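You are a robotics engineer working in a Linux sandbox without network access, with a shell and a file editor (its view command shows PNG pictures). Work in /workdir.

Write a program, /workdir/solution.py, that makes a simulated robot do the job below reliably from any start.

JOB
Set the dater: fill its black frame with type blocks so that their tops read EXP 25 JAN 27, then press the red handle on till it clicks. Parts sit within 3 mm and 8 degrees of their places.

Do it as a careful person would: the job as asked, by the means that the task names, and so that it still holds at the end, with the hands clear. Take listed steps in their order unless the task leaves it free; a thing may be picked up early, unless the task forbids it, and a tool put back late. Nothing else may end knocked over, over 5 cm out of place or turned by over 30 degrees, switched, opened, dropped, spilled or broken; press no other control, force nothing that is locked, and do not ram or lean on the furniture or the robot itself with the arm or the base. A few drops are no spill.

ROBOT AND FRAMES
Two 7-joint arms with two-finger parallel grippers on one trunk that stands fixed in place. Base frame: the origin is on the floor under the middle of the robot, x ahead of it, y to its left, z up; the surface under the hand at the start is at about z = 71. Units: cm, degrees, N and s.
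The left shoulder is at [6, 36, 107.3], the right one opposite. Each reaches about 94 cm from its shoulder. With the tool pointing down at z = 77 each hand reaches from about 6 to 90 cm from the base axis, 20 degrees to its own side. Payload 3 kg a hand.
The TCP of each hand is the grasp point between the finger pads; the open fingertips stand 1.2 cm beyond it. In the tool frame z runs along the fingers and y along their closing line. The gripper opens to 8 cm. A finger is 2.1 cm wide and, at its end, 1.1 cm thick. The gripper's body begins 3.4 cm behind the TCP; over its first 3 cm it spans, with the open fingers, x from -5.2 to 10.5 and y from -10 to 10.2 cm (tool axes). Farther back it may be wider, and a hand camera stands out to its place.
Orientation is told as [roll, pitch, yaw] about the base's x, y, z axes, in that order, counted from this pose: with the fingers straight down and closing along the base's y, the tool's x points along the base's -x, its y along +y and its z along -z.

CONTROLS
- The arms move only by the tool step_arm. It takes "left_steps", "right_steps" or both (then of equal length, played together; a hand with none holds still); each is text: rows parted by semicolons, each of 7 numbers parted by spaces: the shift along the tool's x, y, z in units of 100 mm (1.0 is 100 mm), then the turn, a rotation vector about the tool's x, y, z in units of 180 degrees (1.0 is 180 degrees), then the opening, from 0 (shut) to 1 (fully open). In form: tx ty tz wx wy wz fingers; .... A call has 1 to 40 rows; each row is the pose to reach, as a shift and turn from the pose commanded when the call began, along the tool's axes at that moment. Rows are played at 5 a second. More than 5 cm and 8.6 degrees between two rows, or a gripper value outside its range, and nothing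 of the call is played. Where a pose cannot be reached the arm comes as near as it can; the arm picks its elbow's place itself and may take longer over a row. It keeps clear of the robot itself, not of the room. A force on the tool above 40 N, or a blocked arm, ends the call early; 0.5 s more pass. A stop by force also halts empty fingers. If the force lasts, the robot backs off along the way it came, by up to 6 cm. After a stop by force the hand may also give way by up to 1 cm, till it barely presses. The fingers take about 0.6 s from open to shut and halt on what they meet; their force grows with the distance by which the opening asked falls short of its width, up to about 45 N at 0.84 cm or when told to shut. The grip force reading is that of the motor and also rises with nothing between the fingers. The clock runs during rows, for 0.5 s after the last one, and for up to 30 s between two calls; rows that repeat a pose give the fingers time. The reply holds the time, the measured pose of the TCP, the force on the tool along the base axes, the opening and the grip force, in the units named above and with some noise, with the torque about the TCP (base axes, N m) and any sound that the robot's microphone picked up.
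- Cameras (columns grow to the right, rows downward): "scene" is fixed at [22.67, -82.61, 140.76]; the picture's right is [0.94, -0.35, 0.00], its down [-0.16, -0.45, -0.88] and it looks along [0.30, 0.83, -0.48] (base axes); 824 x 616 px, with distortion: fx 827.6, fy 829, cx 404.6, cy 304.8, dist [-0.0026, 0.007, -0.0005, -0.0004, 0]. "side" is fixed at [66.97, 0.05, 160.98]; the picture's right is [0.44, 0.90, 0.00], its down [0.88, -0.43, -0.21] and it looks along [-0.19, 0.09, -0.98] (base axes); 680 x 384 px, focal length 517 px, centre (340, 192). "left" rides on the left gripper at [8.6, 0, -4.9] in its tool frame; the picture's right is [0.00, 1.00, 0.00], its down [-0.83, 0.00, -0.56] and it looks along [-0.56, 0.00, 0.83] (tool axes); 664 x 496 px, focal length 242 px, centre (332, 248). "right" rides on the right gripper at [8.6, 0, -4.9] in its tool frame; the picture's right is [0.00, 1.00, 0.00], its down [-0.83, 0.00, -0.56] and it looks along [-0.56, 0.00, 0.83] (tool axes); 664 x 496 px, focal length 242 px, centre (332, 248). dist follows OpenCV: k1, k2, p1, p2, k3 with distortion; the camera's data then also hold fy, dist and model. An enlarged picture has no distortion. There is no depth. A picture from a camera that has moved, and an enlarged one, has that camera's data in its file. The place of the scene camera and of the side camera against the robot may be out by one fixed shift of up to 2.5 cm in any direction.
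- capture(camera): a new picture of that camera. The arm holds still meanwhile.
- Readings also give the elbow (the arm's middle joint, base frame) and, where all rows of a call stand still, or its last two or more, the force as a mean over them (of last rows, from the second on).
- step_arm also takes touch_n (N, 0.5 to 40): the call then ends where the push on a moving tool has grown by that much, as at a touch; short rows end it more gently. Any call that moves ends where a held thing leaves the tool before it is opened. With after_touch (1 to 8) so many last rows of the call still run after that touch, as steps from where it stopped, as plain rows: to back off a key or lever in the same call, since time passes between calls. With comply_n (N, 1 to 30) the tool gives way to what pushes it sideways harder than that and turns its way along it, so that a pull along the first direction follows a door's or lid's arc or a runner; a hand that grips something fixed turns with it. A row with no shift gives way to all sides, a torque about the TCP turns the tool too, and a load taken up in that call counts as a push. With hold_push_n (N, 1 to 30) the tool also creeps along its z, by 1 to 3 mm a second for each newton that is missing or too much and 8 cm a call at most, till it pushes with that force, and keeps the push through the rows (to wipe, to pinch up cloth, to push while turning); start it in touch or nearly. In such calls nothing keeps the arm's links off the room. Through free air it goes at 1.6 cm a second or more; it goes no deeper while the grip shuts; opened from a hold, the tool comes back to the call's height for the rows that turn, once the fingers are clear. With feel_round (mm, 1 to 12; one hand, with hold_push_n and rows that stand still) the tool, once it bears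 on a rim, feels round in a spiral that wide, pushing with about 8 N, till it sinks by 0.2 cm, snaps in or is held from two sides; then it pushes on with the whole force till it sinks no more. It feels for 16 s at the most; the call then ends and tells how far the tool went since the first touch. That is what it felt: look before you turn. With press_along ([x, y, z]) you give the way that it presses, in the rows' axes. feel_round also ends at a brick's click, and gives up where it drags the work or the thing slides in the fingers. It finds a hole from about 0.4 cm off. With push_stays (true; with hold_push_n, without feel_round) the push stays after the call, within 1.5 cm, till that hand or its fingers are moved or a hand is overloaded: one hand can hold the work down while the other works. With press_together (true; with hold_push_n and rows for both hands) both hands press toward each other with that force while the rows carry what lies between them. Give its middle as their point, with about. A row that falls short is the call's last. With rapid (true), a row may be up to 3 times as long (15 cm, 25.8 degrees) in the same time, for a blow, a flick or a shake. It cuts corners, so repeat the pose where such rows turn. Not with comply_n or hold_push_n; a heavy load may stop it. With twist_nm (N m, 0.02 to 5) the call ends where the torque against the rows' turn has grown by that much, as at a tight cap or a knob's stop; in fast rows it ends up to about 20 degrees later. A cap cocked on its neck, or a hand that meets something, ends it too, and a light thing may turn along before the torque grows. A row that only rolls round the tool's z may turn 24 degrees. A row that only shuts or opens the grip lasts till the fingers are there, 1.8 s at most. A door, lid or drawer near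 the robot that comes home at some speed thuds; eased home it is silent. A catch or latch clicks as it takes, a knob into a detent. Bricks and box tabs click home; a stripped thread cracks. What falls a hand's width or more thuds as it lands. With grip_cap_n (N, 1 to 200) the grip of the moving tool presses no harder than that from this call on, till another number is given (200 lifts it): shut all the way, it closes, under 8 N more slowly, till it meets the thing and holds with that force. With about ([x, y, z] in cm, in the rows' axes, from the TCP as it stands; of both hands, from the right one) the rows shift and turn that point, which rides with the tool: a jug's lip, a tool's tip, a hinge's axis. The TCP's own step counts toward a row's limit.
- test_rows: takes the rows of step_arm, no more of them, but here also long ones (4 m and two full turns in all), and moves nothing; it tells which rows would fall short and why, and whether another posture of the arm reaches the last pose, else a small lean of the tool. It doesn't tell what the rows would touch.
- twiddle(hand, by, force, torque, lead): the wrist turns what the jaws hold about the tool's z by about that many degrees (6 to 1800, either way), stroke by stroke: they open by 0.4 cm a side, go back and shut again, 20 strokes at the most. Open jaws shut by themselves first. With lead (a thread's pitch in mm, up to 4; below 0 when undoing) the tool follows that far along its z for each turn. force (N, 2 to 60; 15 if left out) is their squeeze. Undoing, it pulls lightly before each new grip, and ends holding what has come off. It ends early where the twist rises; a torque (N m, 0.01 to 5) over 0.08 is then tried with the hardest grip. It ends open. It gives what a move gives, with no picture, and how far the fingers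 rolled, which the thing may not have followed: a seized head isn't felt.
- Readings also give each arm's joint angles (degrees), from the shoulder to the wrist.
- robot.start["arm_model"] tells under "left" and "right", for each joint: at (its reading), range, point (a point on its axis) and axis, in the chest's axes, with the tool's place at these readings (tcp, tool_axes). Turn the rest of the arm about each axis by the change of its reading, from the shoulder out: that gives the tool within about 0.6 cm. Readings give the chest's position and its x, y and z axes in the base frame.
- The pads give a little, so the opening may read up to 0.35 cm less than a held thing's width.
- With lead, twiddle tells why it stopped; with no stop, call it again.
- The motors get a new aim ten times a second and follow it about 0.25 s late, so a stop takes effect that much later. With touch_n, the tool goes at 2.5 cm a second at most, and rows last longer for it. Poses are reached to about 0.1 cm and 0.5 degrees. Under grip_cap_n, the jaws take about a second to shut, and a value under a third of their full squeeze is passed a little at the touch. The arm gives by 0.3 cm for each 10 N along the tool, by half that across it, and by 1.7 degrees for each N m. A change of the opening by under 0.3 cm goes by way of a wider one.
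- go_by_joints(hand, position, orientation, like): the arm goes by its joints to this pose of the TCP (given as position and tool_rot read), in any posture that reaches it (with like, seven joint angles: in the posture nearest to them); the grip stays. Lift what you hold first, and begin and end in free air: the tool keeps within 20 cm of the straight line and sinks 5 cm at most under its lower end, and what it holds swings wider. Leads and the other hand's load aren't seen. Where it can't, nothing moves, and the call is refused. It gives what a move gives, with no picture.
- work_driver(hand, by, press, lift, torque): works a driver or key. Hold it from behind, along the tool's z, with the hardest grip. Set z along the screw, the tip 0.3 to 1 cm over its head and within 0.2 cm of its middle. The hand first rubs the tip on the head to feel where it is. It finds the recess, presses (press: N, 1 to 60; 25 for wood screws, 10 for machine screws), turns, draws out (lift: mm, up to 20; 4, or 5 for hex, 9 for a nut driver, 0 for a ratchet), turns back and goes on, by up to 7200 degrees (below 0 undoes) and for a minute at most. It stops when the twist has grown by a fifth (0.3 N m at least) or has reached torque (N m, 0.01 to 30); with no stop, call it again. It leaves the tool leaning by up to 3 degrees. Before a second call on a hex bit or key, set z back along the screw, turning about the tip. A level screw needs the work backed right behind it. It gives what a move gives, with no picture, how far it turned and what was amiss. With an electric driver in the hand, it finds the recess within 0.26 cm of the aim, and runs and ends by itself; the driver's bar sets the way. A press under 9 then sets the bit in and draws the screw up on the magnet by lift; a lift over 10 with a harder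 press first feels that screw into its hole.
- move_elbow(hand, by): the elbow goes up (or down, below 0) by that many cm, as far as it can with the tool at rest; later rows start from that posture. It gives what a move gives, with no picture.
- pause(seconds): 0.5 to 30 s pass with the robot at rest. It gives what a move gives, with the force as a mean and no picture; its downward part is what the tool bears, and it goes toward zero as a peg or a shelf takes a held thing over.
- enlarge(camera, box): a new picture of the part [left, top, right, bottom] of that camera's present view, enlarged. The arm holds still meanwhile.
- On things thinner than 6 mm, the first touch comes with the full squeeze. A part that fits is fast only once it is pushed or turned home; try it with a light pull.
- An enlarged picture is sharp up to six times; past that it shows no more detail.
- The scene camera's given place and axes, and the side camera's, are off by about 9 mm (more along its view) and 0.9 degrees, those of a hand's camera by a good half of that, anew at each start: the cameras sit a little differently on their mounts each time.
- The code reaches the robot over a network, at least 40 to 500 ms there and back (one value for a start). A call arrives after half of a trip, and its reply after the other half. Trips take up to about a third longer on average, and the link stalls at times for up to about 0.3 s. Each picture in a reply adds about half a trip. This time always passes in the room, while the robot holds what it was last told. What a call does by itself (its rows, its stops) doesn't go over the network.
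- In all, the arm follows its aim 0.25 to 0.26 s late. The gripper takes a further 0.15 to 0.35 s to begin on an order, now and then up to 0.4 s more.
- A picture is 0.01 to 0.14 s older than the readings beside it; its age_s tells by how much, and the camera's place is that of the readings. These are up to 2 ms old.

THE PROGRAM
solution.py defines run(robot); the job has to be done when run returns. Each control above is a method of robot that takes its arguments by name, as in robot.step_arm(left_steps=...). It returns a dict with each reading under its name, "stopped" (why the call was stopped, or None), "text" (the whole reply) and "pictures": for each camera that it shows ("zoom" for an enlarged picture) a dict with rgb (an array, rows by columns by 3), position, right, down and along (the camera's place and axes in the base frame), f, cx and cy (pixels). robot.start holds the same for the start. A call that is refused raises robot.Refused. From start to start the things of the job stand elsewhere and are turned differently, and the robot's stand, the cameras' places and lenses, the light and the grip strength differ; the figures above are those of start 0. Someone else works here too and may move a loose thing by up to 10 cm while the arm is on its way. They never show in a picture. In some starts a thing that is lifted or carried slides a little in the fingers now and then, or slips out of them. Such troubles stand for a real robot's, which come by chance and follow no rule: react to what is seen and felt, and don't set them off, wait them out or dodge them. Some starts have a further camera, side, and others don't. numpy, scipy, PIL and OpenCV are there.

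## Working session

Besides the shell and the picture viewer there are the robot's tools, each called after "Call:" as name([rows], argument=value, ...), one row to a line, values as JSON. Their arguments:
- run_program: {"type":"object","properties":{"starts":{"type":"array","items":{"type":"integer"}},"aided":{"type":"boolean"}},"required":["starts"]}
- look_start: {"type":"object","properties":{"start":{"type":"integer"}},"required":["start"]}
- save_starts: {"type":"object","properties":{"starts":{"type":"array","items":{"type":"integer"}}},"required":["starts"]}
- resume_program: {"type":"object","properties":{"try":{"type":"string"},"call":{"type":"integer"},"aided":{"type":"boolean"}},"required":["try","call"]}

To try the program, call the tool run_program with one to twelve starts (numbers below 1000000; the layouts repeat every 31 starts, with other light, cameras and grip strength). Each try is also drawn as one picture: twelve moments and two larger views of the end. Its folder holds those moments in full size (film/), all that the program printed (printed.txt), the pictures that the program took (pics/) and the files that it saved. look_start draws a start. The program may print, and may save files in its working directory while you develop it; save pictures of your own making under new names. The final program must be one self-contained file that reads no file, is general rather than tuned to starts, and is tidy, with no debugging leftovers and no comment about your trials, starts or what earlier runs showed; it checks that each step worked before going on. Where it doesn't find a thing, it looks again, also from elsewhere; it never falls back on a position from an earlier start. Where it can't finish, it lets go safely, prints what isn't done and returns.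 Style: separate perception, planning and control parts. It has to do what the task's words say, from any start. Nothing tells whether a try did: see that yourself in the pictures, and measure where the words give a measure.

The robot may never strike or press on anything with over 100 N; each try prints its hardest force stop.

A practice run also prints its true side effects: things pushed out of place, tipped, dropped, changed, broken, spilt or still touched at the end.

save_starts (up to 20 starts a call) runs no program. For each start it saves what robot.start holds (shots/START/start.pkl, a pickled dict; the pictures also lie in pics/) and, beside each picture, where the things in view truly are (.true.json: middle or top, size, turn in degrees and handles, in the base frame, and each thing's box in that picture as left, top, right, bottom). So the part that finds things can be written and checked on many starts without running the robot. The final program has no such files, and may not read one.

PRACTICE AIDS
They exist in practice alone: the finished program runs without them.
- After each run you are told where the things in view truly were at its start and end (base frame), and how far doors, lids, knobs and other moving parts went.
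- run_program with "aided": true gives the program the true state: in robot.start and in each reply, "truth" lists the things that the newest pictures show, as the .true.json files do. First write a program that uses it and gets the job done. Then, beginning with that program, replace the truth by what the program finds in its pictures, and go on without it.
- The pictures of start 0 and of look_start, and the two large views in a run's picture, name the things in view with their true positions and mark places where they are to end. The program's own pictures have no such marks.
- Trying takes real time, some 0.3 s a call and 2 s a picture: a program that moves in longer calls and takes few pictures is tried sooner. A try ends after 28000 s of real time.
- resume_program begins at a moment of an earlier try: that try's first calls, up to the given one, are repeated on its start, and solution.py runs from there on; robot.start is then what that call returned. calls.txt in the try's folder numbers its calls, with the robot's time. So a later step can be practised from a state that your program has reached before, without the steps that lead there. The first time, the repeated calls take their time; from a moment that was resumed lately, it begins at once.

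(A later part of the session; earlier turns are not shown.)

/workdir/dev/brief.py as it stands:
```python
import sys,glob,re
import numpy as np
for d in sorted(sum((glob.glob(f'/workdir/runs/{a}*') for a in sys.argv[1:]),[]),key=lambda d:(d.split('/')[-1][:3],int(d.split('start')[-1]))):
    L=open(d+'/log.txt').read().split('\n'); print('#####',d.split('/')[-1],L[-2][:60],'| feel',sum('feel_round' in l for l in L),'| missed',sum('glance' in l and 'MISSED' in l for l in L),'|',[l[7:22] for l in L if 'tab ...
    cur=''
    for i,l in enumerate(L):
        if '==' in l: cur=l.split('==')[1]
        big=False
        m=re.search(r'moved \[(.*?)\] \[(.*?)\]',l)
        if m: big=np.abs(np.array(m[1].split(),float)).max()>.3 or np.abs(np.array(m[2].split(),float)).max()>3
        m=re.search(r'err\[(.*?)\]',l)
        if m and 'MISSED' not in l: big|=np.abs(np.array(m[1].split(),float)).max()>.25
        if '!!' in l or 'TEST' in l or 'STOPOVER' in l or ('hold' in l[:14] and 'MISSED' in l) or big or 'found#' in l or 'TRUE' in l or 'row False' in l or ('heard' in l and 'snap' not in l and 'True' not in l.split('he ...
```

Call:
run_program(starts=[127,128,129,130,131,132,134,135], aided=true)

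```text
start 127: the program ran to its end; ended at 1498 s after 1096 calls; force stops 0; side effects: none; picture: runs/035_start127/film.png
truly, at the start (base frame, cm): exp type block middle [56.2, -11.9, 72.5], turned -29.0 degrees; two type block middle [45.8, -4.2, 72.5], turned -61.0 degrees; five type block middle [77.1, -0.8, 72.5], turned 16.0 degrees; jan type block middle [63.6, -11.6, 72.5], turned -157.0 degrees; two type block middle [67.0, -8.1, 72.5], turned -2.0 degrees; seven type block middle [64.1, -3.7, 72.5], turned 113.0 degrees; dater handle middle [74.2, 7.3, 73.8], turned 65.0 degrees; kitchen scale tare button middle [65.0, -24.7, 72.9], slid to -0.0 (shut 0.0, open 0.2); kitchen scale middle [75.0, -26.9, 71.9], turned -135.0 degrees; three type block middle [51.1, -11.9, 72.9], turned -135.0 degrees; dater frame middle [69.6, 14.5, 72.8], turned -135.0 degrees; jun type block middle [58.9, -4.0, 72.9], turned -135.0 degrees; one type block middle [53.0, -1.4, 72.9], turned -135.0 degrees; order card middle [83.8, -15.2, 71.0], turned -47.0 degrees
truly, at the end (base frame, cm): exp type block middle [73.3, 18.2, 73.1], turned -135.0 degrees; two type block middle [66.7, 11.6, 73.1], turned -135.0 degrees; five type block middle [73.7, 13.2, 72.1], turned -40.0 degrees; jan type block middle [68.5, 13.4, 73.1], turned -135.0 degrees; two type block middle [89.7, 13.2, 71.7], turned 67.0 degrees; seven type block middle [65.4, 10.4, 73.1], turned -133.0 degrees; dater handle middle [74.2, 7.3, 73.8], turned 65.0 degrees; dater frame middle [69.6, 14.5, 72.8], turned -135.0 degrees; jun type block middle [58.9, -4.0, 72.9], turned -135.0 degrees; one type block middle [53.0, -1.4, 72.9], turned -135.0 degrees; marker cap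 middle [85.6, 0.7, 72.0], turned 134.0 degrees; black marker pen middle [82.0, -2.6, 71.9], turned 135.0 degrees; three type block middle [51.1, -11.9, 72.9], turned -135.0 degrees; order card middle [83.8, -15.2, 71.0], turned -47.0 degrees; kitchen scale tare button middle [65.0, -24.7, 72.9], slid to -0.0 (shut 0.0, open 0.2)
truly, parts that move: kitchen scale tare button slides from 0 (shut) to 2 (open) mm: -0 at the start, -0 to -0 on the way, -0 at the end; top cabinet drawer slides from 0 (shut) to 455 (open) mm: 0 at the start, 0 to 0 on the way, 0 at the end; right front corner flap tab turns from 0 (shut) to 60 (open) degrees: 0 at the start, 0 to 0 on the way, 0 at the end; right front corner flap turns from 0 (shut) to 90 (open) degrees: 0 at the start, 0 to 0 on the way, 0 at the end; right front corner flap turns from 0 (shut) to 90 (open) degrees: 0 at the start, 0 to 0 on the way, 0 at the end; right front corner flap turns from 0 (shut) to 90 (open) degrees: 0 at the start, 0 to 0 on the way, 0 at the end; right side wall front tab turns from 0 (shut) to 60 (open) degrees: -0 at the start, -0 to -0 on the way, -0 at the end; front wall turns from 0 (shut) to 90 (open) degrees: 0 at the start, 0 to 0 on the way, 0 at the end
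Stopped: there is no way to get hold of the 5 block. Not done: setting the 2 block, setting the 5 block, pressing the handle on.

start 128: the program ran to its end; ended at 1281 s after 855 calls; force stops 0; side effects: none; picture: runs/035_start128/film.png
truly, at the start (base frame, cm): exp type block middle [70.2, 4.4, 72.5], turned 65.0 degrees; two type block middle [59.0, -5.5, 72.5], turned -42.0 degrees; five type block middle [54.8, -10.2, 72.5], turned -77.0 degrees; jan type block middle [51.2, -14.9, 72.5], turned 158.0 degrees; two type block middle [66.0, -2.4, 72.5], turned 169.0 degrees; seven type block middle [63.9, -9.4, 72.5], turned -135.0 degrees; dater handle middle [66.8, 8.7, 73.8], turned -133.0 degrees; three type block middle [44.0, -11.9, 72.9], turned -135.0 degrees; jun type block middle [51.8, -4.0, 72.9], turned -135.0 degrees; kitchen scale tare button middle [57.9, -24.7, 72.9], slid to -0.0 (shut 0.0, open 0.2); one type block middle [46.0, -1.4, 72.9], turned -135.0 degrees; dater frame middle [62.6, 14.5, 72.8], turned -135.0 degrees; kitchen scale middle [67.9, -26.9, 71.9], turned -135.0 degrees; black marker pen middle [74.9, -2.6, 71.9], turned 135.0 degrees; order card middle [76.7, -15.2, 71.0], turned -47.0 degrees; marker cap middle [78.6, 0.7, 72.0], turned 134.0 degrees
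truly, at the end (base frame, cm): exp type block middle [66.3, 18.2, 73.1], turned -134.0 degrees; two type block middle [64.5, 16.4, 73.1], turned -135.0 degrees; five type block middle [63.2, 15.2, 73.1], turned -135.0 degrees; jan type block middle [61.5, 13.4, 73.1], turned -135.0 degrees; two type block middle [59.7, 11.6, 73.1], turned -135.0 degrees; seven type block middle [58.4, 10.4, 73.1], turned -135.0 degrees; dater handle middle [62.6, 14.5, 76.3], turned -135.0 degrees; dater frame middle [62.6, 14.5, 72.8], turned -135.0 degrees; jun type block middle [51.8, -4.0, 72.9], turned -135.0 degrees; marker cap middle [78.6, 0.7, 72.0], turned 134.0 degrees; black marker pen middle [74.9, -2.6, 71.9], turned 135.0 degrees; one type block middle [46.0, -1.4, 72.9], turned -135.0 degrees; three type block middle [44.0, -11.9, 72.9], turned -135.0 degrees; order card middle [76.7, -15.2, 71.0], turned -47.0 degrees; kitchen scale tare button middle [57.9, -24.7, 72.9], slid to -0.0 (shut 0.0, open 0.2)
truly, parts that move: kitchen scale tare button slides from 0 (shut) to 2 (open) mm: -0 at the start, -0 to -0 on the way, -0 at the end; right front corner flap tab turns from 0 (shut) to 60 (open) degrees: 0 at the start, 0 to 0 on the way, 0 at the end; right front corner flap turns from 0 (shut) to 90 (open) degrees: 0 at the start, 0 to 0 on the way, 0 at the end; right front corner flap turns from 0 (shut) to 90 (open) degrees: 0 at the start, 0 to 0 on the way, 0 at the end; front wall turns from 0 (shut) to 90 (open) degrees: 0 at the start, 0 to 0 on the way, 0 at the end; left front corner flap tab turns from 0 (shut) to 60 (open) degrees: -0 at the start, -0 to -0 on the way, -0 at the end; top cabinet drawer slides from 0 (shut) to 455 (open) mm: 0 at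 the start, 0 to 0 on the way, 0 at the end; right front corner flap turns from 0 (shut) to 90 (open) degrees: 0 at the start, 0 to 0 on the way, 0 at the end
The dater reads EXP 25 JAN 27 and its handle is on.

start 129: the program ran to its end; ended at 3037 s after 2162 calls; force stops 0; side effects: none; picture: runs/035_start129/film.png
truly, at the start (base frame, cm): exp type block middle [59.1, -5.1, 72.5], turned 58.0 degrees; two type block middle [56.7, 0.8, 72.5], turned -44.0 degrees; five type block middle [46.4, 6.1, 72.9], turned -135.0 degrees; jan type block middle [54.0, 20.0, 72.5], turned 160.0 degrees; two type block middle [66.5, 9.7, 72.5], turned -137.0 degrees; seven type block middle [70.8, 15.6, 72.5], turned -117.0 degrees; dater handle middle [81.4, 18.7, 73.8], turned 52.0 degrees; kitchen scale tare button middle [61.5, -14.1, 72.9], slid to -0.0 (shut 0.0, open 0.2); three type block middle [47.5, -1.3, 72.9], turned -135.0 degrees; dater frame middle [66.1, 25.1, 72.8], turned -135.0 degrees; jun type block middle [55.4, 6.6, 72.9], turned -135.0 degrees; kitchen scale middle [71.4, -16.2, 71.9], turned -135.0 degrees; one type block middle [49.5, 9.2, 72.9], turned -135.0 degrees; order card middle [80.3, -4.6, 71.0], turned -47.0 degrees; black marker pen middle [78.5, 8.0, 71.9], turned 135.0 degrees
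truly, at the end (base frame, cm): exp type block middle [69.7, 28.8, 73.1], turned -135.0 degrees; two type block middle [68.0, 27.0, 73.1], turned -134.0 degrees; five type block middle [74.5, 23.0, 71.7], turned 0.0 degrees; jan type block middle [64.9, 24.0, 73.1], turned -135.0 degrees; two type block middle [63.2, 22.2, 73.1], turned -135.0 degrees; seven type block middle [61.9, 20.9, 73.1], turned -134.0 degrees; dater handle middle [81.4, 18.7, 73.8], turned 52.0 degrees; dater frame middle [66.1, 25.1, 72.8], turned -135.0 degrees; jun type block middle [55.4, 6.6, 72.9], turned -135.0 degrees; one type block middle [49.5, 9.2, 72.9], turned -135.0 degrees; marker cap middle [82.1, 11.3, 72.0], turned 134.0 degrees; black marker pen middle [78.5, 8.0, 71.9], turned 135.0 degrees; three type block middle [47.5, -1.3, 72.9], turned -135.0 degrees; order card middle [80.3, -4.6, 71.0], turned -47.0 degrees; kitchen scale tare button middle [61.5, -14.1, 72.9], slid to -0.0 (shut 0.0, open 0.2)
truly, parts that move: kitchen scale tare button slides from 0 (shut) to 2 (open) mm: -0 at the start, -0 to -0 on the way, -0 at the end; top cabinet drawer slides from 0 (shut) to 455 (open) mm: 0 at the start, 0 to 0 on the way, 0 at the end; right front corner flap tab turns from 0 (shut) to 60 (open) degrees: 0 at the start, 0 to 0 on the way, 0 at the end; right front corner flap turns from 0 (shut) to 90 (open) degrees: 0 at the start, 0 to 0 on the way, 0 at the end; front wall turns from 0 (shut) to 90 (open) degrees: 0 at the start, 0 to 0 on the way, 0 at the end; right side wall turns from 0 (shut) to 90 (open) degrees: 0 at the start, 0 to 0 on the way, 0 at the end; right front corner flap turns from 0 (shut) to 90 (open) degrees: 0 at the start, 0 to 0 on the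 way, 0 at the end; right front corner flap turns from 0 (shut) to 90 (open) degrees: 0 at the start, 0 to 0 on the way, 0 at the end
Stopped: the 5 block could not be fitted: it does not stay in place. Not done: setting the 5 block, pressing the handle on.

start 130: the program ran to its end; ended at 3720 s after 3272 calls; force stops 0; side effects: date two2 on the floor; picture: runs/035_start130/film.png
truly, at the start (base frame, cm): exp type block middle [59.5, -4.8, 72.5], turned 61.0 degrees; two type block middle [71.6, 11.3, 72.5], turned 32.0 degrees; five type block middle [64.9, 5.3, 72.5], turned -78.0 degrees; jan type block middle [51.0, -10.8, 72.5], turned 139.0 degrees; two type block middle [52.6, 18.1, 72.5], turned -9.0 degrees; seven type block middle [59.2, 9.8, 72.5], turned -65.0 degrees; dater handle middle [74.9, 22.8, 73.8], turned -138.0 degrees; dater frame middle [62.6, 21.6, 72.8], turned -135.0 degrees; kitchen scale tare button middle [57.9, -17.6, 72.9], slid to -0.0 (shut 0.0, open 0.2); kitchen scale middle [67.9, -19.8, 71.9], turned -135.0 degrees; jun type block middle [51.8, 3.1, 72.9], turned -135.0 degrees; three type block middle [44.0, -4.8, 72.9], turned -135.0 degrees; order card middle [76.7, -8.1, 71.0], turned -47.0 degrees; black marker pen middle [74.9, 4.5, 71.9], turned 135.0 degrees; one type block middle [46.0, 5.7, 72.9], turned -135.0 degrees; card offcut middle [84.1, -17.7, 71.0], turned -115.0 degrees
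truly, at the end (base frame, cm): exp type block middle [66.4, 25.2, 73.1], turned -135.0 degrees; two type block middle [64.6, 23.5, 73.1], turned -135.0 degrees; five type block middle [55.6, 13.9, 71.7], turned 5.0 degrees; jan type block middle [61.5, 20.4, 73.1], turned -135.0 degrees; two type block middle [32.7, -0.7, 0.7], turned 110.0 degrees; seven type block middle [58.5, 17.3, 73.1], turned -135.0 degrees; dater handle middle [74.9, 22.8, 73.8], turned -138.0 degrees; dater frame middle [62.6, 21.6, 72.8], turned -135.0 degrees; jun type block middle [51.8, 3.1, 72.9], turned -135.0 degrees; marker cap middle [78.6, 7.8, 72.0], turned 134.0 degrees; black marker pen middle [74.9, 4.5, 71.9], turned 135.0 degrees; one type block middle [46.0, 5.7, 72.9], turned -135.0 degrees; three type block middle [44.0, -4.8, 72.9], turned -135.0 degrees; order card middle [76.7, -8.1, 71.0], turned -47.0 degrees; kitchen scale tare button middle [57.9, -17.6, 72.9], slid to -0.0 (shut 0.0, open 0.2)
truly, parts that move: kitchen scale tare button slides from 0 (shut) to 2 (open) mm: -0 at the start, -0 to -0 on the way, -0 at the end; top cabinet drawer slides from 0 (shut) to 455 (open) mm: 0 at the start, 0 to 0 on the way, 0 at the end; right side wall turns from 0 (shut) to 90 (open) degrees: 0 at the start, 0 to 0 on the way, 0 at the end; right front corner flap turns from 0 (shut) to 90 (open) degrees: 0 at the start, 0 to 0 on the way, 0 at the end; right front corner flap turns from 0 (shut) to 90 (open) degrees: 0 at the start, 0 to 0 on the way, 0 at the end; right side wall front tab turns from 0 (shut) to 60 (open) degrees: -0 at the start, -0 to -0 on the way, -0 at the end; right front corner flap turns from 0 (shut) to 90 (open) degrees: 0 at the start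, 0 to 0 on the way, 0 at the end; right front corner flap tab turns from 0 (shut) to 60 (open) degrees: 0 at the start, 0 to 0 on the way, 0 at the end
Stopped: the 2 block could not be fitted: it does not stay in place. Not done: setting the 5 block, setting the 2 block, pressing the handle on.

start 131: the program ran to its end; ended at 2173 s after 1583 calls; force stops 0; side effects: date five1 on the floor; date two2 on the floor; picture: runs/035_start131/film.png
truly, at the start (base frame, cm): exp type block middle [57.5, 0.3, 72.5], turned 24.0 degrees; two type block middle [50.1, -11.8, 72.5], turned -69.0 degrees; five type block middle [52.0, 16.5, 72.5], turned -152.0 degrees; jan type block middle [59.1, -7.3, 72.5], turned 155.0 degrees; two type block middle [37.9, 2.3, 72.5], turned 107.0 degrees; seven type block middle [61.0, 10.0, 72.5], turned -92.0 degrees; dater handle middle [71.2, 13.6, 73.8], turned -136.0 degrees; kitchen scale tare button middle [57.9, -17.6, 72.9], slid to -0.0 (shut 0.0, open 0.2); kitchen scale middle [67.9, -19.8, 71.9], turned -135.0 degrees; three type block middle [44.0, -4.8, 72.9], turned -135.0 degrees; jun type block middle [51.8, 3.0, 72.9], turned -135.0 degrees; one type block middle [46.0, 5.7, 72.9], turned -135.0 degrees; order card middle [76.7, -8.1, 71.0], turned -47.0 degrees; dater frame middle [62.6, 21.6, 72.8], turned -135.0 degrees; black marker pen middle [74.9, 4.5, 71.9], turned 135.0 degrees; card offcut middle [84.1, -17.7, 71.0], turned -115.0 degrees
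truly, at the end (base frame, cm): exp type block middle [66.3, 25.3, 73.1], turned -135.0 degrees; two type block middle [59.7, 18.7, 73.1], turned -135.0 degrees; five type block middle [73.7, 47.7, 0.7], turned 152.0 degrees; jan type block middle [61.4, 20.4, 73.1], turned -135.0 degrees; two type block middle [66.5, 31.0, 0.7], turned 165.0 degrees; seven type block middle [58.4, 17.4, 73.1], turned -136.0 degrees; dater handle middle [71.2, 13.6, 73.8], turned -136.0 degrees; dater frame middle [62.6, 21.6, 72.8], turned -135.0 degrees; jun type block middle [51.8, 3.0, 72.9], turned -135.0 degrees; marker cap middle [78.6, 7.8, 72.0], turned 134.0 degrees; one type block middle [46.0, 5.7, 72.9], turned -135.0 degrees; black marker pen middle [74.9, 4.5, 71.9], turned 135.0 degrees; three type block middle [44.0, -4.8, 72.9], turned -135.0 degrees; order card middle [76.7, -8.1, 71.0], turned -47.0 degrees; kitchen scale tare button middle [57.9, -17.6, 72.9], slid to -0.0 (shut 0.0, open 0.2)
truly, parts that move: kitchen scale tare button slides from 0 (shut) to 2 (open) mm: -0 at the start, -0 to -0 on the way, -0 at the end; top cabinet drawer slides from 0 (shut) to 455 (open) mm: 0 at the start, 0 to 0 on the way, 0 at the end; right front corner flap turns from 0 (shut) to 90 (open) degrees: 0 at the start, 0 to 0 on the way, 0 at the end; front wall turns from 0 (shut) to 90 (open) degrees: 0 at the start, 0 to 0 on the way, 0 at the end; front wall turns from 0 (shut) to 90 (open) degrees: 0 at the start, 0 to 0 on the way, 0 at the end; right side wall turns from 0 (shut) to 90 (open) degrees: 0 at the start, 0 to 0 on the way, 0 at the end; right front corner flap tab turns from 0 (shut) to 60 (open) degrees: 0 at the start, 0 to 0 on the way, 0 at the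 end; front wall turns from 0 (shut) to 90 (open) degrees: 0 at the start, 0 to 0 on the way, 0 at the end
Stopped: the 5 block was not found. Not done: setting the 2 block, setting the 5 block, pressing the handle on.

start 132: the program ran to its end; ended at 2743 s after 1651 calls; force stops 0; side effects: date five1 on the floor; picture: runs/035_start132/film.png
truly, at the start (base frame, cm): exp type block middle [74.0, 6.3, 72.5], turned 146.0 degrees; two type block middle [84.3, 14.1, 72.5], turned 6.0 degrees; five type block middle [47.1, 5.2, 72.5], turned 47.0 degrees; jan type block middle [54.9, -8.3, 72.5], turned -69.0 degrees; two type block middle [72.8, 0.2, 72.5], turned -130.0 degrees; seven type block middle [66.4, 3.4, 72.5], turned -130.0 degrees; dater handle middle [81.7, 22.2, 73.8], turned -129.0 degrees; kitchen scale tare button middle [65.0, -17.6, 72.9], slid to -0.0 (shut 0.0, open 0.2); three type block middle [51.1, -4.8, 72.9], turned -135.0 degrees; jun type block middle [58.9, 3.1, 72.9], turned -135.0 degrees; kitchen scale middle [75.0, -19.8, 71.9], turned -135.0 degrees; one type block middle [53.0, 5.7, 72.9], turned -135.0 degrees; dater frame middle [69.6, 21.6, 72.8], turned -135.0 degrees; order card middle [83.8, -8.1, 71.0], turned -47.0 degrees; black marker pen middle [82.0, 4.5, 71.9], turned 135.0 degrees; card offcut middle [91.2, -17.7, 71.0], turned -115.0 degrees
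truly, at the end (base frame, cm): exp type block middle [73.4, 25.3, 73.1], turned -135.0 degrees; two type block middle [71.6, 23.6, 73.1], turned -135.0 degrees; five type block middle [16.4, 10.2, 0.7], turned -50.0 degrees; jan type block middle [68.6, 20.5, 73.1], turned -135.0 degrees; two type block middle [66.7, 18.8, 73.1], turned -135.0 degrees; seven type block middle [65.4, 17.5, 73.1], turned -135.0 degrees; dater handle middle [81.7, 21.9, 73.8], turned -129.0 degrees; dater frame middle [69.6, 21.6, 72.8], turned -135.0 degrees; jun type block middle [58.9, 3.1, 72.9], turned -135.0 degrees; marker cap middle [85.6, 7.8, 72.0], turned 134.0 degrees; black marker pen middle [82.0, 4.5, 71.9], turned 135.0 degrees; one type block middle [53.0, 5.7, 72.9], turned -135.0 degrees; three type block middle [51.1, -4.8, 72.9], turned -135.0 degrees; order card middle [83.8, -8.1, 71.0], turned -47.0 degrees; kitchen scale tare button middle [65.0, -17.6, 72.9], slid to -0.0 (shut 0.0, open 0.2)
truly, parts that move: kitchen scale tare button slides from 0 (shut) to 2 (open) mm: -0 at the start, -0 to -0 on the way, -0 at the end; top cabinet drawer slides from 0 (shut) to 455 (open) mm: 0 at the start, 0 to 0 on the way, 0 at the end; right front corner flap turns from 0 (shut) to 90 (open) degrees: 0 at the start, 0 to 0 on the way, 0 at the end; right front corner flap tab turns from 0 (shut) to 60 (open) degrees: 0 at the start, 0 to 0 on the way, 0 at the end; right side wall front tab turns from 0 (shut) to 60 (open) degrees: -0 at the start, -0 to -0 on the way, -0 at the end; right front corner flap turns from 0 (shut) to 90 (open) degrees: 0 at the start, 0 to 0 on the way, 0 at the end; right front corner flap turns from 0 (shut) to 90 (open) degrees: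 0 at the start, 0 to 0 on the way, 0 at the end; front wall turns from 0 (shut) to 90 (open) degrees: 0 at the start, 0 to 0 on the way, 0 at the end
Stopped: the 5 block was not found. Not done: setting the 5 block, pressing the handle on.

start 134: the program ran to its end; ended at 4620 s after 4173 calls; force stops 0; side effects: none; picture: runs/035_start134/film.png
truly, at the start (base frame, cm): exp type block middle [76.9, 2.1, 72.5], turned -53.0 degrees; two type block middle [78.0, -9.1, 72.5], turned -119.0 degrees; five type block middle [79.2, -4.4, 72.5], turned -92.0 degrees; jan type block middle [72.1, 16.9, 72.5], turned -121.0 degrees; two type block middle [71.7, -15.9, 72.5], turned 170.0 degrees; seven type block middle [68.4, 9.2, 72.5], turned 31.0 degrees; dater handle middle [88.4, 9.5, 73.8], turned -100.0 degrees; three type block middle [58.1, -11.9, 72.9], turned -135.0 degrees; one type block middle [60.1, -1.4, 72.9], turned -135.0 degrees; dater frame middle [76.7, 14.5, 72.8], turned -135.0 degrees; kitchen scale tare button middle [72.1, -24.7, 72.9], slid to -0.0 (shut 0.0, open 0.2); jun type block middle [66.0, -4.0, 72.9], turned -135.0 degrees
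truly, at the end (base frame, cm): exp type block middle [80.4, 18.2, 73.1], turned -135.0 degrees; two type block middle [63.3, -17.2, 71.7], turned -120.0 degrees; five type block middle [77.4, 15.2, 73.1], turned -135.0 degrees; jan type block middle [75.6, 13.5, 73.1], turned -135.0 degrees; two type block middle [78.7, 16.5, 73.1], turned -135.0 degrees; seven type block middle [72.6, 10.4, 73.1], turned -135.0 degrees; dater handle middle [88.4, 9.5, 73.8], turned -100.0 degrees; dater frame middle [76.7, 14.5, 72.8], turned -135.0 degrees; jun type block middle [66.0, -4.0, 72.9], turned -135.0 degrees; marker cap middle [92.7, 0.7, 72.0], turned 134.0 degrees; black marker pen middle [89.1, -2.6, 71.9], turned 135.0 degrees; one type block middle [60.1, -1.4, 72.9], turned -135.0 degrees; three type block middle [58.1, -11.9, 72.9], turned -135.0 degrees; order card middle [90.9, -15.2, 71.0], turned -47.0 degrees; kitchen scale tare button middle [72.1, -24.7, 72.9], slid to -0.0 (shut 0.0, open 0.2)
truly, parts that move: kitchen scale tare button slides from 0 (shut) to 2 (open) mm: -0 at the start, -0 to -0 on the way, -0 at the end; top cabinet drawer slides from 0 (shut) to 455 (open) mm: 0 at the start, 0 to 0 on the way, 0 at the end; right front corner flap tab turns from 0 (shut) to 60 (open) degrees: 0 at the start, 0 to 0 on the way, 0 at the end; right front corner flap turns from 0 (shut) to 90 (open) degrees: 0 at the start, 0 to 0 on the way, 0 at the end; right front corner flap turns from 0 (shut) to 90 (open) degrees: 0 at the start, 0 to 0 on the way, 0 at the end; right front corner flap turns from 0 (shut) to 90 (open) degrees: 0 at the start, 0 to 0 on the way, 0 at the end; right side wall front tab turns from 0 (shut) to 60 (open) degrees: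 -0 at the start, -0 to -0 on the way, -0 at the end; front wall turns from 0 (shut) to 90 (open) degrees: 0 at the start, 0 to 0 on the way, 0 at the end
Stopped: the 2 block could not be fitted: it does not stay in place. Not done: setting the 2 block, pressing the handle on.

start 135: the program ran to its end; ended at 1894 s after 1382 calls; force stops 0; side effects: none; picture: runs/035_start135/film.png
truly, at the start (base frame, cm): exp type block middle [72.7, -11.5, 72.5], turned 112.0 degrees; two type block middle [70.4, -4.9, 72.5], turned 111.0 degrees; five type block middle [75.9, -15.5, 72.5], turned -164.0 degrees; jan type block middle [62.4, -22.5, 72.5], turned -100.0 degrees; two type block middle [61.9, 0.2, 72.5], turned 8.0 degrees; seven type block middle [66.7, -27.3, 72.5], turned 128.0 degrees; dater handle middle [81.9, -3.8, 73.8], turned 63.0 degrees; three type block middle [54.6, -22.5, 72.9], turned -135.0 degrees; jun type block middle [62.4, -14.6, 72.9], turned -135.0 degrees; kitchen scale tare button middle [68.5, -35.3, 72.9], slid to -0.0 (shut 0.0, open 0.2); one type block middle [56.6, -12.0, 72.9], turned -135.0 degrees; kitchen scale middle [78.5, -37.5, 71.9], turned -135.0 degrees; black marker pen middle [85.6, -13.2, 71.9], turned 135.0 degrees; order card middle [87.3, -25.8, 71.0], turned -47.0 degrees; dater frame middle [73.2, 3.9, 72.8], turned -135.0 degrees; marker cap middle [89.2, -9.9, 72.0], turned 134.0 degrees
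truly, at the end (base frame, cm): exp type block middle [76.9, 7.6, 73.1], turned -135.0 degrees; two type block middle [76.4, 1.0, 71.7], turned 25.0 degrees; five type block middle [73.8, 4.6, 73.1], turned -135.0 degrees; jan type block middle [72.0, 2.8, 73.1], turned -135.0 degrees; two type block middle [75.1, 5.8, 73.1], turned -135.0 degrees; seven type block middle [69.0, -0.2, 73.1], turned -135.0 degrees; dater handle middle [81.9, -3.8, 73.8], turned 63.0 degrees; dater frame middle [73.2, 3.9, 72.8], turned -135.0 degrees; jun type block middle [62.4, -14.6, 72.9], turned -135.0 degrees; one type block middle [56.6, -12.0, 72.9], turned -135.0 degrees; marker cap middle [89.2, -9.9, 72.0], turned 134.0 degrees; black marker pen middle [85.6, -13.2, 71.9], turned 135.0 degrees; three type block middle [54.6, -22.5, 72.9], turned -135.0 degrees; order card middle [87.3, -25.8, 71.0], turned -47.0 degrees; kitchen scale tare button middle [68.5, -35.3, 72.9], slid to -0.0 (shut 0.0, open 0.2)
truly, parts that move: kitchen scale tare button slides from 0 (shut) to 2 (open) mm: -0 at the start, -0 to -0 on the way, -0 at the end; top cabinet drawer slides from 0 (shut) to 455 (open) mm: 0 at the start, 0 to 0 on the way, 0 at the end; right front corner flap turns from 0 (shut) to 90 (open) degrees: 0 at the start, 0 to 0 on the way, 0 at the end; right front corner flap tab turns from 0 (shut) to 60 (open) degrees: 0 at the start, 0 to 0 on the way, 0 at the end; right front corner flap turns from 0 (shut) to 90 (open) degrees: 0 at the start, 0 to 0 on the way, 0 at the end; right front corner flap turns from 0 (shut) to 90 (open) degrees: 0 at the start, 0 to 0 on the way, 0 at the end
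Stopped: the 2 block could not be fitted: it does not stay in place. Not done: setting the 2 block, pressing the handle on.
```

```bash
cd /workdir; for s in 127 128 129 135; do python3 dev/brief.py 035_start$s | cut -c1-170 | head -32; done
```

```text
##### 035_start127 1498.1 end calls 1096 real 1444 cpu 140 | feel 2 | missed 24 | ['table 70.96 fra'] ['0.022']
 2 1       63.5 !! SABOTAGE lean 45 [70.70 12.05 81.27 | -109.5 t45.1]
 2 1       65.0 !! Dropped sabotage in fit
 2 1       65.0    TRUE [([45.8, -4.2, 72.5], -61.0, 0), ([89.7, 13.2, 71.7], 67.0, 90)]
 2 1       65.0 !! search 2 near [70.63 11.83 81.13]
 2 1      211.5    found#163 ['[45.83 -4.16 73.95 | -60.9 t0.1]', '[90.01 14.73 71.66 | 76.6 t90.0]']
 2 1      234.5 !! Unfinished there is no way to get hold of the 2 block in plan
 5 2      257.7 !! SABOTAGE lean 35 [72.74 8.84 80.42 | -75.7 t36.4]
 5 2      259.3 !! Dropped sabotage in fit
 5 2      259.3    TRUE [([73.7, 13.2, 72.1], -40.0, 90)]
 5 2      259.3 !! search 5 near [72.81  8.82 80.32]
 5 2      664.8 !! Unfinished the 5 block was not found in search
 2 4      690.6 !! Unfinished there is no way to get hold of the 2 block in plan
 JAN 3    802.2 row False [[-0.06, -0.07, -0.01], [0.03, -0.08, -0.01], [-0.0, -0.07, -0.02]]
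 2 1      826.0 !! Unfinished there is no way to get hold of the 2 block in plan
 5 2      826.0    TRUE [([73.7, 13.2, 72.1], -40.0, 90)]
 5 2      826.0 !! search 5 near None
 5 2      877.3    found#644 ['[74.53 14.50 72.03 | -36.4 t90.0]']
 5 2      893.4    TRUE [([73.7, 13.2, 72.1], -40.0, 90)]
 5 2      893.4 !! search 5 near [74.53 14.5  72.03]
 5 2     1150.4    found#842 ['[74.57 14.51 72.01 | -37.4 t90.0]']
 5 2     1165.6    TRUE [([73.7, 13.2, 72.1], -40.0, 90)]
 5 2     1165.6 !! search 5 near [74.57 14.51 72.01]
 5 2     1289.3    found#940 ['[89.97 14.75 71.66 | 77.7 t90.0]']
 5 2     1301.2   glance#951 5 seen [89.97 14.75 71.66 | 77.7 t90.0] res 0 err[15.95  0.09 -0.44] yaw-156.7 tilt 90
 5 2     1312.4 !! Unfinished there is no way to get hold of the 5 block in plan
 JAN 3   1374.8 row False [[-0.03, -0.08, -0.05], [-0.04, -0.02, -0.03], [0.01, -0.05, -0.03], [0.06, -0.08, -0.07]]
 2 1     1374.8    TRUE [([66.7, 11.6, 73.1], -135.0, 0), ([89.7, 13.2, 71.7], 67.0, 90)]
 2 1     1374.8 !! search 2 near None
 2 1     1424.6    found#1041 ['[66.71 11.71 74.52 | -134.4 t0.7]', '[74.71 14.37 72.06 | -41.1 t90.0]']
 2 1     1441.3   glance#1052 2 seen [74.71 14.37 72.06 | -41.1 t90.0] res 0 err[ 7.02  1.64 -1.04] yaw93.9 tilt 0
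 2 1     1452.1 !! Unfinished there is no way to get hold of the 2 block in plan
##### 035_start128 1281.2 end calls 855 real 1267 cpu 104 | feel 0 | missed 28 | ['table 70.94 fra'] ['0.021']
 2 1       67.2 !! SABOTAGE lean 35 [65.15 7.10 80.47 | -163.0 t35.1]
 2 1       68.9 !! Dropped sabotage in fit
 2 1       68.9    TRUE [([59.0, -5.5, 72.5], -42.0, 0), ([59.2, 5.1, 72.5], 138.0, 180)]
 2 1       68.9 !! search 2 near [65.05  7.03 80.3 ]
 2 1      127.5    found#91 ['[58.95 -5.47 74.06 | -42.0 t3.3]', '[59.13 5.16 71.01 | 131.3 t180.0]']
 2 1      147.1   plan STOPOVER cost 34.2 fitter open 2.2 tool [59.13 5.16 74.51 | -130.6 l0.0] grasp [-0.  -0.  -3.5] goal [79.00 30.50 71.89 | 160.0 t120.0]
 2 1      170.4   hold#116 MISSED [79.10 30.46 78.47 | 160.0 t120.1]  err[0.06 0.04 0.02] yaw-0.1 tilt 120
 5 2      260.7 !! SABOTAGE lean 45 [60.69 7.59 81.16 | -117.9 t44.8]
 5 2      262.4 !! Dropped sabotage in fit
 5 2      262.4    TRUE [([68.4, 1.7, 71.7], 59.0, 90)]
 5 2      262.4 !! search 5 near [60.55  7.51 80.89]
 5 2      387.2    found#256 ['[69.26 2.99 71.71 | 56.1 t90.0]']
 5 2      417.1   plan STOPOVER cost 37.6 fitter open 2.8 tool [68.42 1.74 72.90 | -123.9 l15.0] grasp [-1.19  0.   -1.5 ] goal [67.00 -1.00 71.64 | 60.0 t90.0]
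 5 2      443.4    TRUE [([62.4, -5.2, 71.7], 59.0, 90)]
 5 2      443.4 !! search 5 near [69.26  2.99 71.71]
 5 2      546.5    found#358 ['[63.15 -3.88 71.71 | -121.4 t90.0]']
 5 2      577.9   plan STOPOVER cost 31.0 fitter open 3.4 tool [62.58 -4.82 72.67 | -121.4 l0.0] grasp [ 0.96  0.   -1.1 ] goal [65.50 -2.50 71.64 | -120.0 t90.0]
 5 2      622.4   hold#407 MISSED [65.51 -2.48 78.24 | -120.0 t90.1]  err[-0.04  0.02  0.05] yaw175.1 tilt 90
 5 2      686.1   plan STOPOVER cost 21.2 fitter open 3.4 tool [65.41 -2.68 72.67 | -119.9 l30.0] grasp [ 1.02  0.   -0.2 ] goal [76.00 17.00 73.94 | 80.0 t0.0]
 5 2      735.2   hold#479 MISSED [75.98 16.92 80.49 | 80.1 t0.2]  err[-0.01 -0.08 -0.01] yaw-179.9 tilt 0
 2 4      786.7    TRUE [([64.5, 16.4, 73.1], -135.0, 0), ([78.3, 28.7, 72.1], 160.0, 90)]
 2 4      786.7 !! search 2 near None
 2 4     1003.5    found#656 ['[64.44 16.50 74.59 | -135.1 t0.4]', '[78.87 30.14 72.12 | 158.2 t90.0]']
 2 4     1030.5   plan STOPOVER cost 16.1 fitter open 2.6 tool [78.57 29.40 73.06 | -111.8 l35.0] grasp [ 0.    0.95 -0.8 ] goal [76.00 20.00 73.94 | 0.0 t0.0]
##### 035_start129 3036.9 end calls 2162 real 2472 cpu 296 | feel 0 | missed 172 | ['table 71.08 fra'] ['0.018']
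 2 1       61.4 !! SABOTAGE lean 55 [67.13 15.79 84.45 | -135.9 t54.6]
 2 1       63.0 !! Dropped sabotage in fit
 2 1       63.0    TRUE [([56.7, 0.8, 72.5], -44.0, 0), ([67.1, 15.7, 72.1], 61.0, 90)]
 2 1       63.0 !! search 2 near [67.03 15.91 84.31]
 2 1      140.0    found#108 ['[56.68 0.62 74.08 | -44.3 t0.0]', '[65.68 16.17 72.10 | 64.7 t90.0]']
 5 2      209.2 !! SABOTAGE lean 55 [60.81 20.17 83.36 | -134.9 t55.0]
 5 2      210.9 !! Dropped sabotage in fit
 5 2      210.9    TRUE [([69.4, 18.9, 71.7], 65.0, 90)]
 5 2      210.9 !! search 5 near [60.83 19.97 83.09]
 5 2      268.0    found#202 ['[69.96 20.12 71.70 | -116.0 t90.0]']
 5 2      296.5   plan STOPOVER cost 38.9 fitter open 3.4 tool [69.31 18.77 72.66 | -116.0 l0.0] grasp [ 0.96  0.   -1.5 ] goal [74.50 21.50 71.78 | -160.0 t90.0]
 5 2      340.3   hold#251 MISSED [74.52 21.52 78.42 | -159.5 t90.3]  err[-0.08  0.    0.03] yaw-178.0 tilt 90
 5 2      398.8   plan STOPOVER cost 38.4 fitter open 3.4 tool [73.51 21.12 72.74 | 20.0 l0.0] grasp [ 0.96 -0.   -1.1 ] goal [74.50 21.50 71.78 | -160.0 t90.0]
 5 2      417.5   hold#307 MISSED [74.46 21.50 78.39 | -159.8 t89.9]  err[-0.15 -0.02  0.09] yaw-118.8 tilt 90
 5 2      463.9   plan STOPOVER cost 38.4 fitter open 3.4 tool [73.55 21.13 72.74 | 19.7 l0.0] grasp [ 0.96 -0.   -1.1 ] goal [74.50 21.50 71.78 | -160.0 t90.0]
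 5 2      483.2   hold#354 MISSED [74.49 21.57 78.38 | -160.5 t90.2]  err[-0.02 -0.04  0.09] yaw-150.9 tilt 90
 5 2      528.5   plan STOPOVER cost 38.4 fitter open 3.4 tool [73.49 21.15 72.74 | -159.7 l0.0] grasp [ 0.96  0.   -1.1 ] goal [74.50 21.50 71.78 | -160.0 t90.0]
 5 2      572.0   hold#415 MISSED [74.50 21.53 78.41 | -159.7 t89.8]  err[-0.    0.01  0.1 ] yaw90.8 tilt 90
 5 2      631.8   plan STOPOVER cost 38.4 fitter open 3.4 tool [73.53 21.07 72.74 | -160.3 l0.0] grasp [ 0.96  0.   -1.1 ] goal [74.50 21.50 71.78 | -160.0 t90.0]
 5 2      672.6 !! Setback the fingers did not close squarely on the part in grip
 5 2      707.2    TRUE [([78.5, 25.6, 71.7], 19.0, 90)]
 5 2      707.2 !! search 5 near [74.57 21.44 71.78]
 5 2      766.3    found#545 ['[79.87 26.00 71.71 | -161.1 t90.0]']
 5 2      795.5   plan STOPOVER cost 3.3 fitter open 0.0 tool [78.83 25.64 73.61 | -75.0 l0.0] grasp [ 1.9  0.  -1.1] goal [77.04 23.17 71.71 | -161.1 t90.0]
 5 2      825.0 !! drag [79.87 26.00 71.71 | -161.1 t90.0] -> [77.04 23.17 71.71 | -161.1 t90.0]
 5 2      876.9   plan STOPOVER cost 40.4 fitter open 3.4 tool [76.00 22.81 72.90 | 18.9 l15.0] grasp [ 1.19 -0.   -1.1 ] goal [76.00 23.00 71.78 | 180.0 t90.0]
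 5 2      897.4   hold#635 MISSED [76.06 22.98 78.36 | -179.9 t90.1]  err[-0.14 -0.02 -0.04] yaw-170.9 tilt 90
 5 2      909.6 !! Unfinished the 5 block could not be fitted: the fingers did not close squarely on the part in bring
 2 4      909.6    TRUE [([68.0, 27.0, 73.1], -134.0, 0), ([66.6, 14.1, 72.1], 19.0, 90)]
 2 4      909.6 !! search 2 near None
 2 4      967.6    found#682 ['[67.92 26.93 74.61 | -134.3 t0.1]', '[65.97 15.37 72.08 | 20.8 t90.0]']
##### 035_start135 1894.0 end calls 1382 real 1708 cpu 193 | feel 0 | missed 50 | ['table 70.96 fra'] ['0.029', '0.038']
 2 1       53.2 !! SABOTAGE lean 55 [73.39 1.67 82.53 | -179.6 t55.1]
 2 1       54.8 !! Dropped sabotage in fit
 2 1       54.8    TRUE [([76.4, 1.0, 71.7], 25.0, 90), ([61.9, 0.2, 72.5], 8.0, 0)]
 2 1       54.8 !! search 2 near [73.27  1.6  82.62]
 2 1      129.3    found#105 ['[61.88 0.14 73.96 | 7.7 t0.0]', '[77.72 1.62 71.74 | 27.9 t90.0]']
 5 2      195.4   plan STOPOVER cost 14.6 HELPER open 2.6 tool [75.89 -15.61 73.76 | 106.1 l0.0] grasp [ 0.   0.  -0.2] goal [73.00 -5.50 73.96 | 160.0 t0.0]
 5 2      235.2 !! Dropped the part slipped out of the fingers in play
 5 2      235.2    TRUE [([76.0, -15.5, 72.5], -164.0, 0)]
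 5 2      235.2 !! search 5 near [ 75.91 -15.46  80.3 ]
 5 2      238.1    found#187 ['[76.11 -15.66 74.20 | -163.4 t0.8]']
 5 2      262.0   plan STOPOVER cost 15.7 HELPER open 2.6 tool [75.98 -15.50 74.11 | 106.4 l0.0] grasp [0.   0.   0.15] goal [73.00 -5.50 73.96 | 140.0 t0.0]
 2 4      340.4    TRUE [([76.4, 1.0, 71.7], 25.0, 90), ([75.1, 5.8, 73.1], -135.0, 0)]
 2 4      340.4 !! search 2 near None
 2 4      439.5    found#334 ['[75.04 5.82 74.65 | -135.3 t0.3]', '[77.74 1.61 71.70 | -152.5 t90.0]']
 2 4      456.5    TRUE [([76.4, 1.0, 71.7], 25.0, 90), ([75.1, 5.8, 73.1], -135.0, 0)]
 2 4      456.5 !! search 2 near [77.74  1.61 71.7 ]
 2 4      527.5    found#396 ['[75.04 5.78 74.64 | -135.3 t0.5]', '[77.74 1.60 71.72 | -152.9 t90.0]']
 2 4      545.1    TRUE [([76.4, 1.0, 71.7], 25.0, 90), ([75.1, 5.8, 73.1], -135.0, 0)]
 2 4      545.1 !! search 2 near [77.74  1.6  71.72]
 2 4      615.0    found#458 ['[75.05 5.80 74.67 | -135.3 t0.3]', '[77.74 1.61 71.72 | -152.4 t90.0]']
 2 4      632.6    TRUE [([76.4, 1.0, 71.7], 25.0, 90), ([75.1, 5.8, 73.1], -135.0, 0)]
 2 4      632.6 !! search 2 near [77.74  1.61 71.72]
 2 4      703.7    found#520 ['[75.03 5.81 74.65 | -135.2 t0.3]', '[77.72 1.64 71.74 | -151.7 t90.0]']
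 2 4      722.4    TRUE [([76.4, 1.0, 71.7], 25.0, 90), ([75.1, 5.8, 73.1], -135.0, 0)]
 2 4      722.4 !! search 2 near [77.72  1.64 71.74]
 2 4      773.0    found#567 ['[75.01 5.76 74.65 | -134.9 t0.5]', '[77.73 1.68 71.68 | -151.5 t90.0]']
 2 4      793.3 !! Unfinished the 2 block could not be fitted: it does not stay in place in bring
 7 5      808.9   plan STOPOVER cost 13.9 HELPER open 3.4 tool [66.72 -27.35 73.76 | 127.4 l5.0] grasp [ 0.   0.  -0.2] goal [71.50 -7.00 73.96 | 80.0 t0.0]
 7 5      847.7   glance#618 7 seen [71.72 -6.97 73.96 | 68.5 t25.1] res 9 err[ 0.81 -0.31  0.1 ] yaw-11.7 tilt 0
 7 5      858.5    TEST left hand would fall short: row 5, 6, 7 (row 5: joint 1 at its end (1 is at the shoulder); short by 0.4 cm and 0.0 degrees; another posture of the
 7 5      858.5 !! Setback a pose is out of reach in play
```

```bash
cd /workdir && for s in 130 134; do python3 dev/brief.py 035_start$s | grep -v TRUE | cut -c1-160 | head -22; done; grep -c . runs/035_start13[04]/log.txt; sed -n '/found#334/,+5p' runs/035_start135/log.txt | cut -c1-150;  sed -n '/found#644/,+5p' runs/035_start127/log.txt | cut -c1-150; ls runs/035_start129/*.pkl | wc -l
```

```text
##### 035_start130 3719.8 end calls 3272 real 3169 cpu 482 | feel 5 | missed 112 | ['table 70.89 fra'] ['0.025']
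 2 1       59.8 !! SABOTAGE lean 45 [54.95 19.35 80.50 | -33.8 t45.0]
 2 1       61.2    #55 {} [55.02, 19.22, 80.63] [-0.6, -0.7, -0.3] 4.98 ['heard: thud']
 2 1       61.2 !! Dropped sabotage in fit
 2 1       61.2 !! search 2 near [55.02 19.22 80.63]
 2 1      478.2    TEST left hand would fall short: row 3, 4, 5, 6, 7 (row 3: the arm would meet the other arm; short by 1.0 cm and 5.0 degrees; no clear postur
 2 1      478.2 !! Setback a pose is out of reach in play
 2 1      484.7    TEST left hand would fall short: row 8, 9, 10, 11, 12, 13, 14, 15 (row 8: the arm would meet the other arm; short by 0.7 cm and 5.0 degrees; 
 2 1      484.7 !! Setback a pose is out of reach in play
 2 1      484.7    TEST left hand would fall short: row 12, 13, 14 (row 12: the arm would meet the other arm; short by 0.3 cm and 2.0 degrees; no clear posture 
 2 1      484.7 !! Setback a pose is out of reach in play
 2 1      489.1 !! Unfinished the 2 block was not found in search
 5 2      508.7 !! SABOTAGE lean 55 [64.68 10.22 83.70 | -93.7 t55.2]
 5 2      510.3 !! Dropped sabotage in fit
 5 2      510.3 !! search 5 near [64.53 10.02 83.62]
 5 2      566.1    found#401 ['[54.23 14.43 71.66 | 161.1 t90.0]']
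 5 2      574.6    TEST left hand would fall short: row 10, 11, 12, 13, 14, 15, 16, 17, 18, 19, 20 (row 10: joint 5, 6 at its end (1 is at the shoulder); short 
 5 2      574.6 !! Setback a pose is out of reach in play
 5 2      574.6    TEST left hand would fall short: row 8, 9, 10, 11, 12, 13, 14, 15, 16, 17, 18, 19, 20 (row 8: joint 5, 6 at its end (1 is at the shoulder); s
 5 2      574.6 !! Setback a pose is out of reach in play
 5 2      574.6    TEST left hand would fall short: row 16, 17, 18, 19, 20 (row 16: joint 6, 7 at its end (1 is at the shoulder); short by 0.5 cm and 7.0 degree
 5 2      574.6 !! Setback a pose is out of reach in play
##### 035_start134 4619.8 end calls 4173 real 3503 cpu 361 | feel 0 | missed 207 | ['table 70.97 fra'] ['0.022', '0.038']
 2 1       59.2   plan STOPOVER cost 12.7 HELPER open 2.6 tool [77.99 -9.08 73.77 | 151.0 l0.0] grasp [ 0.   0.  -0.2] goal [65.50 -14.50 73.97 | -120.0 t0.0]
 2 1      102.5 !! SABOTAGE lean 45 [68.33 -13.40 82.42 | -119.7 t44.8]
 2 1      104.2    #81 {} [68.27, -13.22, 82.27] [-0.4, -0.1, 0.1] 5.04 ['heard: thud']
 2 1      104.2 !! Dropped sabotage in put_down
 2 1      104.2 !! search 2 near [ 68.27 -13.22  82.27]
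 2 1      150.0    found#115 ['[71.75 -15.91 73.97 | 170.7 t0.0]', '[63.80 -10.89 71.68 | 99.5 t90.0]']
 2 1      190.4   plan STOPOVER cost 2.1 fitter open 0.0 tool [63.98 -11.98 73.58 | -45.0 l0.0] grasp [-1.9 -0.  -1.1] goal [62.77 -14.75 71.68 | 99.5 t90.0]
 2 1      220.9 !! drag [63.80 -10.89 71.68 | 99.5 t90.0] -> [62.77 -14.75 71.68 | 99.5 t90.0]
 5 2      298.6   plan STOPOVER cost 13.7 fitter open 2.6 tool [79.12 -4.38 73.77 | 178.1 l25.0] grasp [ 0.   0.  -0.2] goal [68.50 -11.50 73.97 | -120.0 t0.0]
 5 2      321.7 !! SABOTAGE lean 55 [71.25 -9.63 83.33 | -113.2 t55.3]
 5 2      323.5    #231 {} [71.15, -9.72, 83.23] [-0.1, 0.6, -0.3] 5.03 ['heard: thud']
 5 2      323.5 !! Dropped sabotage in put_down
 5 2      323.5 !! search 5 near [71.15 -9.72 83.23]
 5 2      407.5    found#286 ['[73.49 -14.97 71.72 | -118.2 t90.0]']
 5 2      437.8   plan STOPOVER cost 43.0 HELPER open 4.2 tool [72.78 -16.30 72.38 | 151.8 l0.0] grasp [ 0.66  0.   -1.5 ] goal [74.50 -5.50 71.67 | -100.0 t90.
 5 2      492.5   hold#337 MISSED [74.42 -5.50 78.26 | -100.0 t90.2]  err[-0.04  0.02  0.06] yaw44.7 tilt 90
 5 2      572.7   plan STOPOVER cost 35.1 HELPER open 3.4 tool [74.35 -6.65 72.63 | 80.1 l0.0] grasp [ 0.96 -0.   -1.1 ] goal [74.50 -5.50 71.67 | -100.0 t90.0]
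 5 2      600.0   hold#404 MISSED [74.53 -5.50 78.32 | -100.5 t89.8]  err[-0.04  0.02  0.01] yaw-157.3 tilt 90
 5 2      652.3   plan STOPOVER cost 35.1 HELPER open 3.4 tool [74.26 -6.62 72.63 | 79.9 l0.0] grasp [ 0.96 -0.   -1.1 ] goal [74.50 -5.50 71.67 | -100.0 t90.0]
 5 2      680.0   hold#457 MISSED [74.53 -5.54 78.25 | -99.8 t90.2]  err[-0.02 -0.02 -0.05] yaw176.2 tilt 90
 5 2      706.6    TEST left hand would fall short: row 11, 12, 13, 14 (row 11: joint 1, 2 at its end (1 is at the shoulder); short by 0.3 cm and 6.0 degrees; a
runs/035_start130/log.txt:1860
runs/035_start134/log.txt:2748
 439.5    found#334 ['[75.04 5.82 74.65 | -135.3 t0.3]', '[77.74 1.61 71.70 | -152.5 t90.0]']
 444.8   glance#337 2 MISSED [77.74 1.61 71.70 | -152.5 t90.0] res 0 err[ 0.01 -0.09  0.  ] yaw93.3 tilt 90
 448.0   glance#340 2 MISSED [77.74 1.61 71.70 | -152.5 t90.0] res 0 err[ 0.01 -0.09  0.  ] yaw93.3 tilt 90
 456.5   glance#345 2 MISSED [77.74 1.61 71.70 | -152.5 t90.0] res 0 err[ 0.01 -0.09  0.  ] yaw93.3 tilt 90
 456.5    TRUE [([76.4, 1.0, 71.7], 25.0, 90), ([75.1, 5.8, 73.1], -135.0, 0)]
 456.5 !! search 2 near [77.74  1.61 71.7 ]
 877.3    found#644 ['[74.53 14.50 72.03 | -36.4 t90.0]']
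 881.8   glance#647 5 MISSED [74.53 14.50 72.03 | -36.4 t90.0] res 0 err[-0.06  0.09 -0.07] yaw3.6 tilt 90
 885.8   glance#650 5 MISSED [74.53 14.50 72.03 | -36.4 t90.0] res 0 err[-0.06  0.09 -0.07] yaw3.6 tilt 90
 893.4   glance#655 5 MISSED [74.53 14.50 72.03 | -36.4 t90.0] res 0 err[-0.06  0.09 -0.07] yaw3.6 tilt 90
 893.4    TRUE [([73.7, 13.2, 72.1], -40.0, 90)]
 893.4 !! search 5 near [74.53 14.5  72.03]
29Traceback (most recent call last):
  File "/workdir/dev/brief.py", line 13, in <module>
    if '!!' in l or 'TEST' in l or 'STOPOVER' in l or ('hold' in l[:14] and 'MISSED' in l) or big or 'found#' in l or 'TRUE' in l or 'row False' in l or ('heard' in l and 'snap' not in l and 'True' not in l.split('heard')[1]) or 'Traceback' in l or 'Error' in l: print(cur.ljust(8),l[:190])
                                                                                                                                                                                                                                                                       ~~~~~^^^^^^^^^^^^^^^^^^^^^^
BrokenPipeError: [Errno 32] Broken pipe
Traceback (most recent call last):
  File "/workdir/dev/brief.py", line 13, in <module>
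    if '!!' in l or 'TEST' in l or 'STOPOVER' in l or ('hold' in l[:14] and 'MISSED' in l) or big or 'found#' in l or 'TRUE' in l or 'row False' in l or ('heard' in l and 'snap' not in l and 'True' not in l.split('heard')[1]) or 'Traceback' in l or 'Error' in l: print(cur.ljust(8),l[:190])
                                                                                                                                                                                                                                                                       ~~~~~^^^^^^^^^^^^^^^^^^^^^^
BrokenPipeError: [Errno 32] Broken pipe
```

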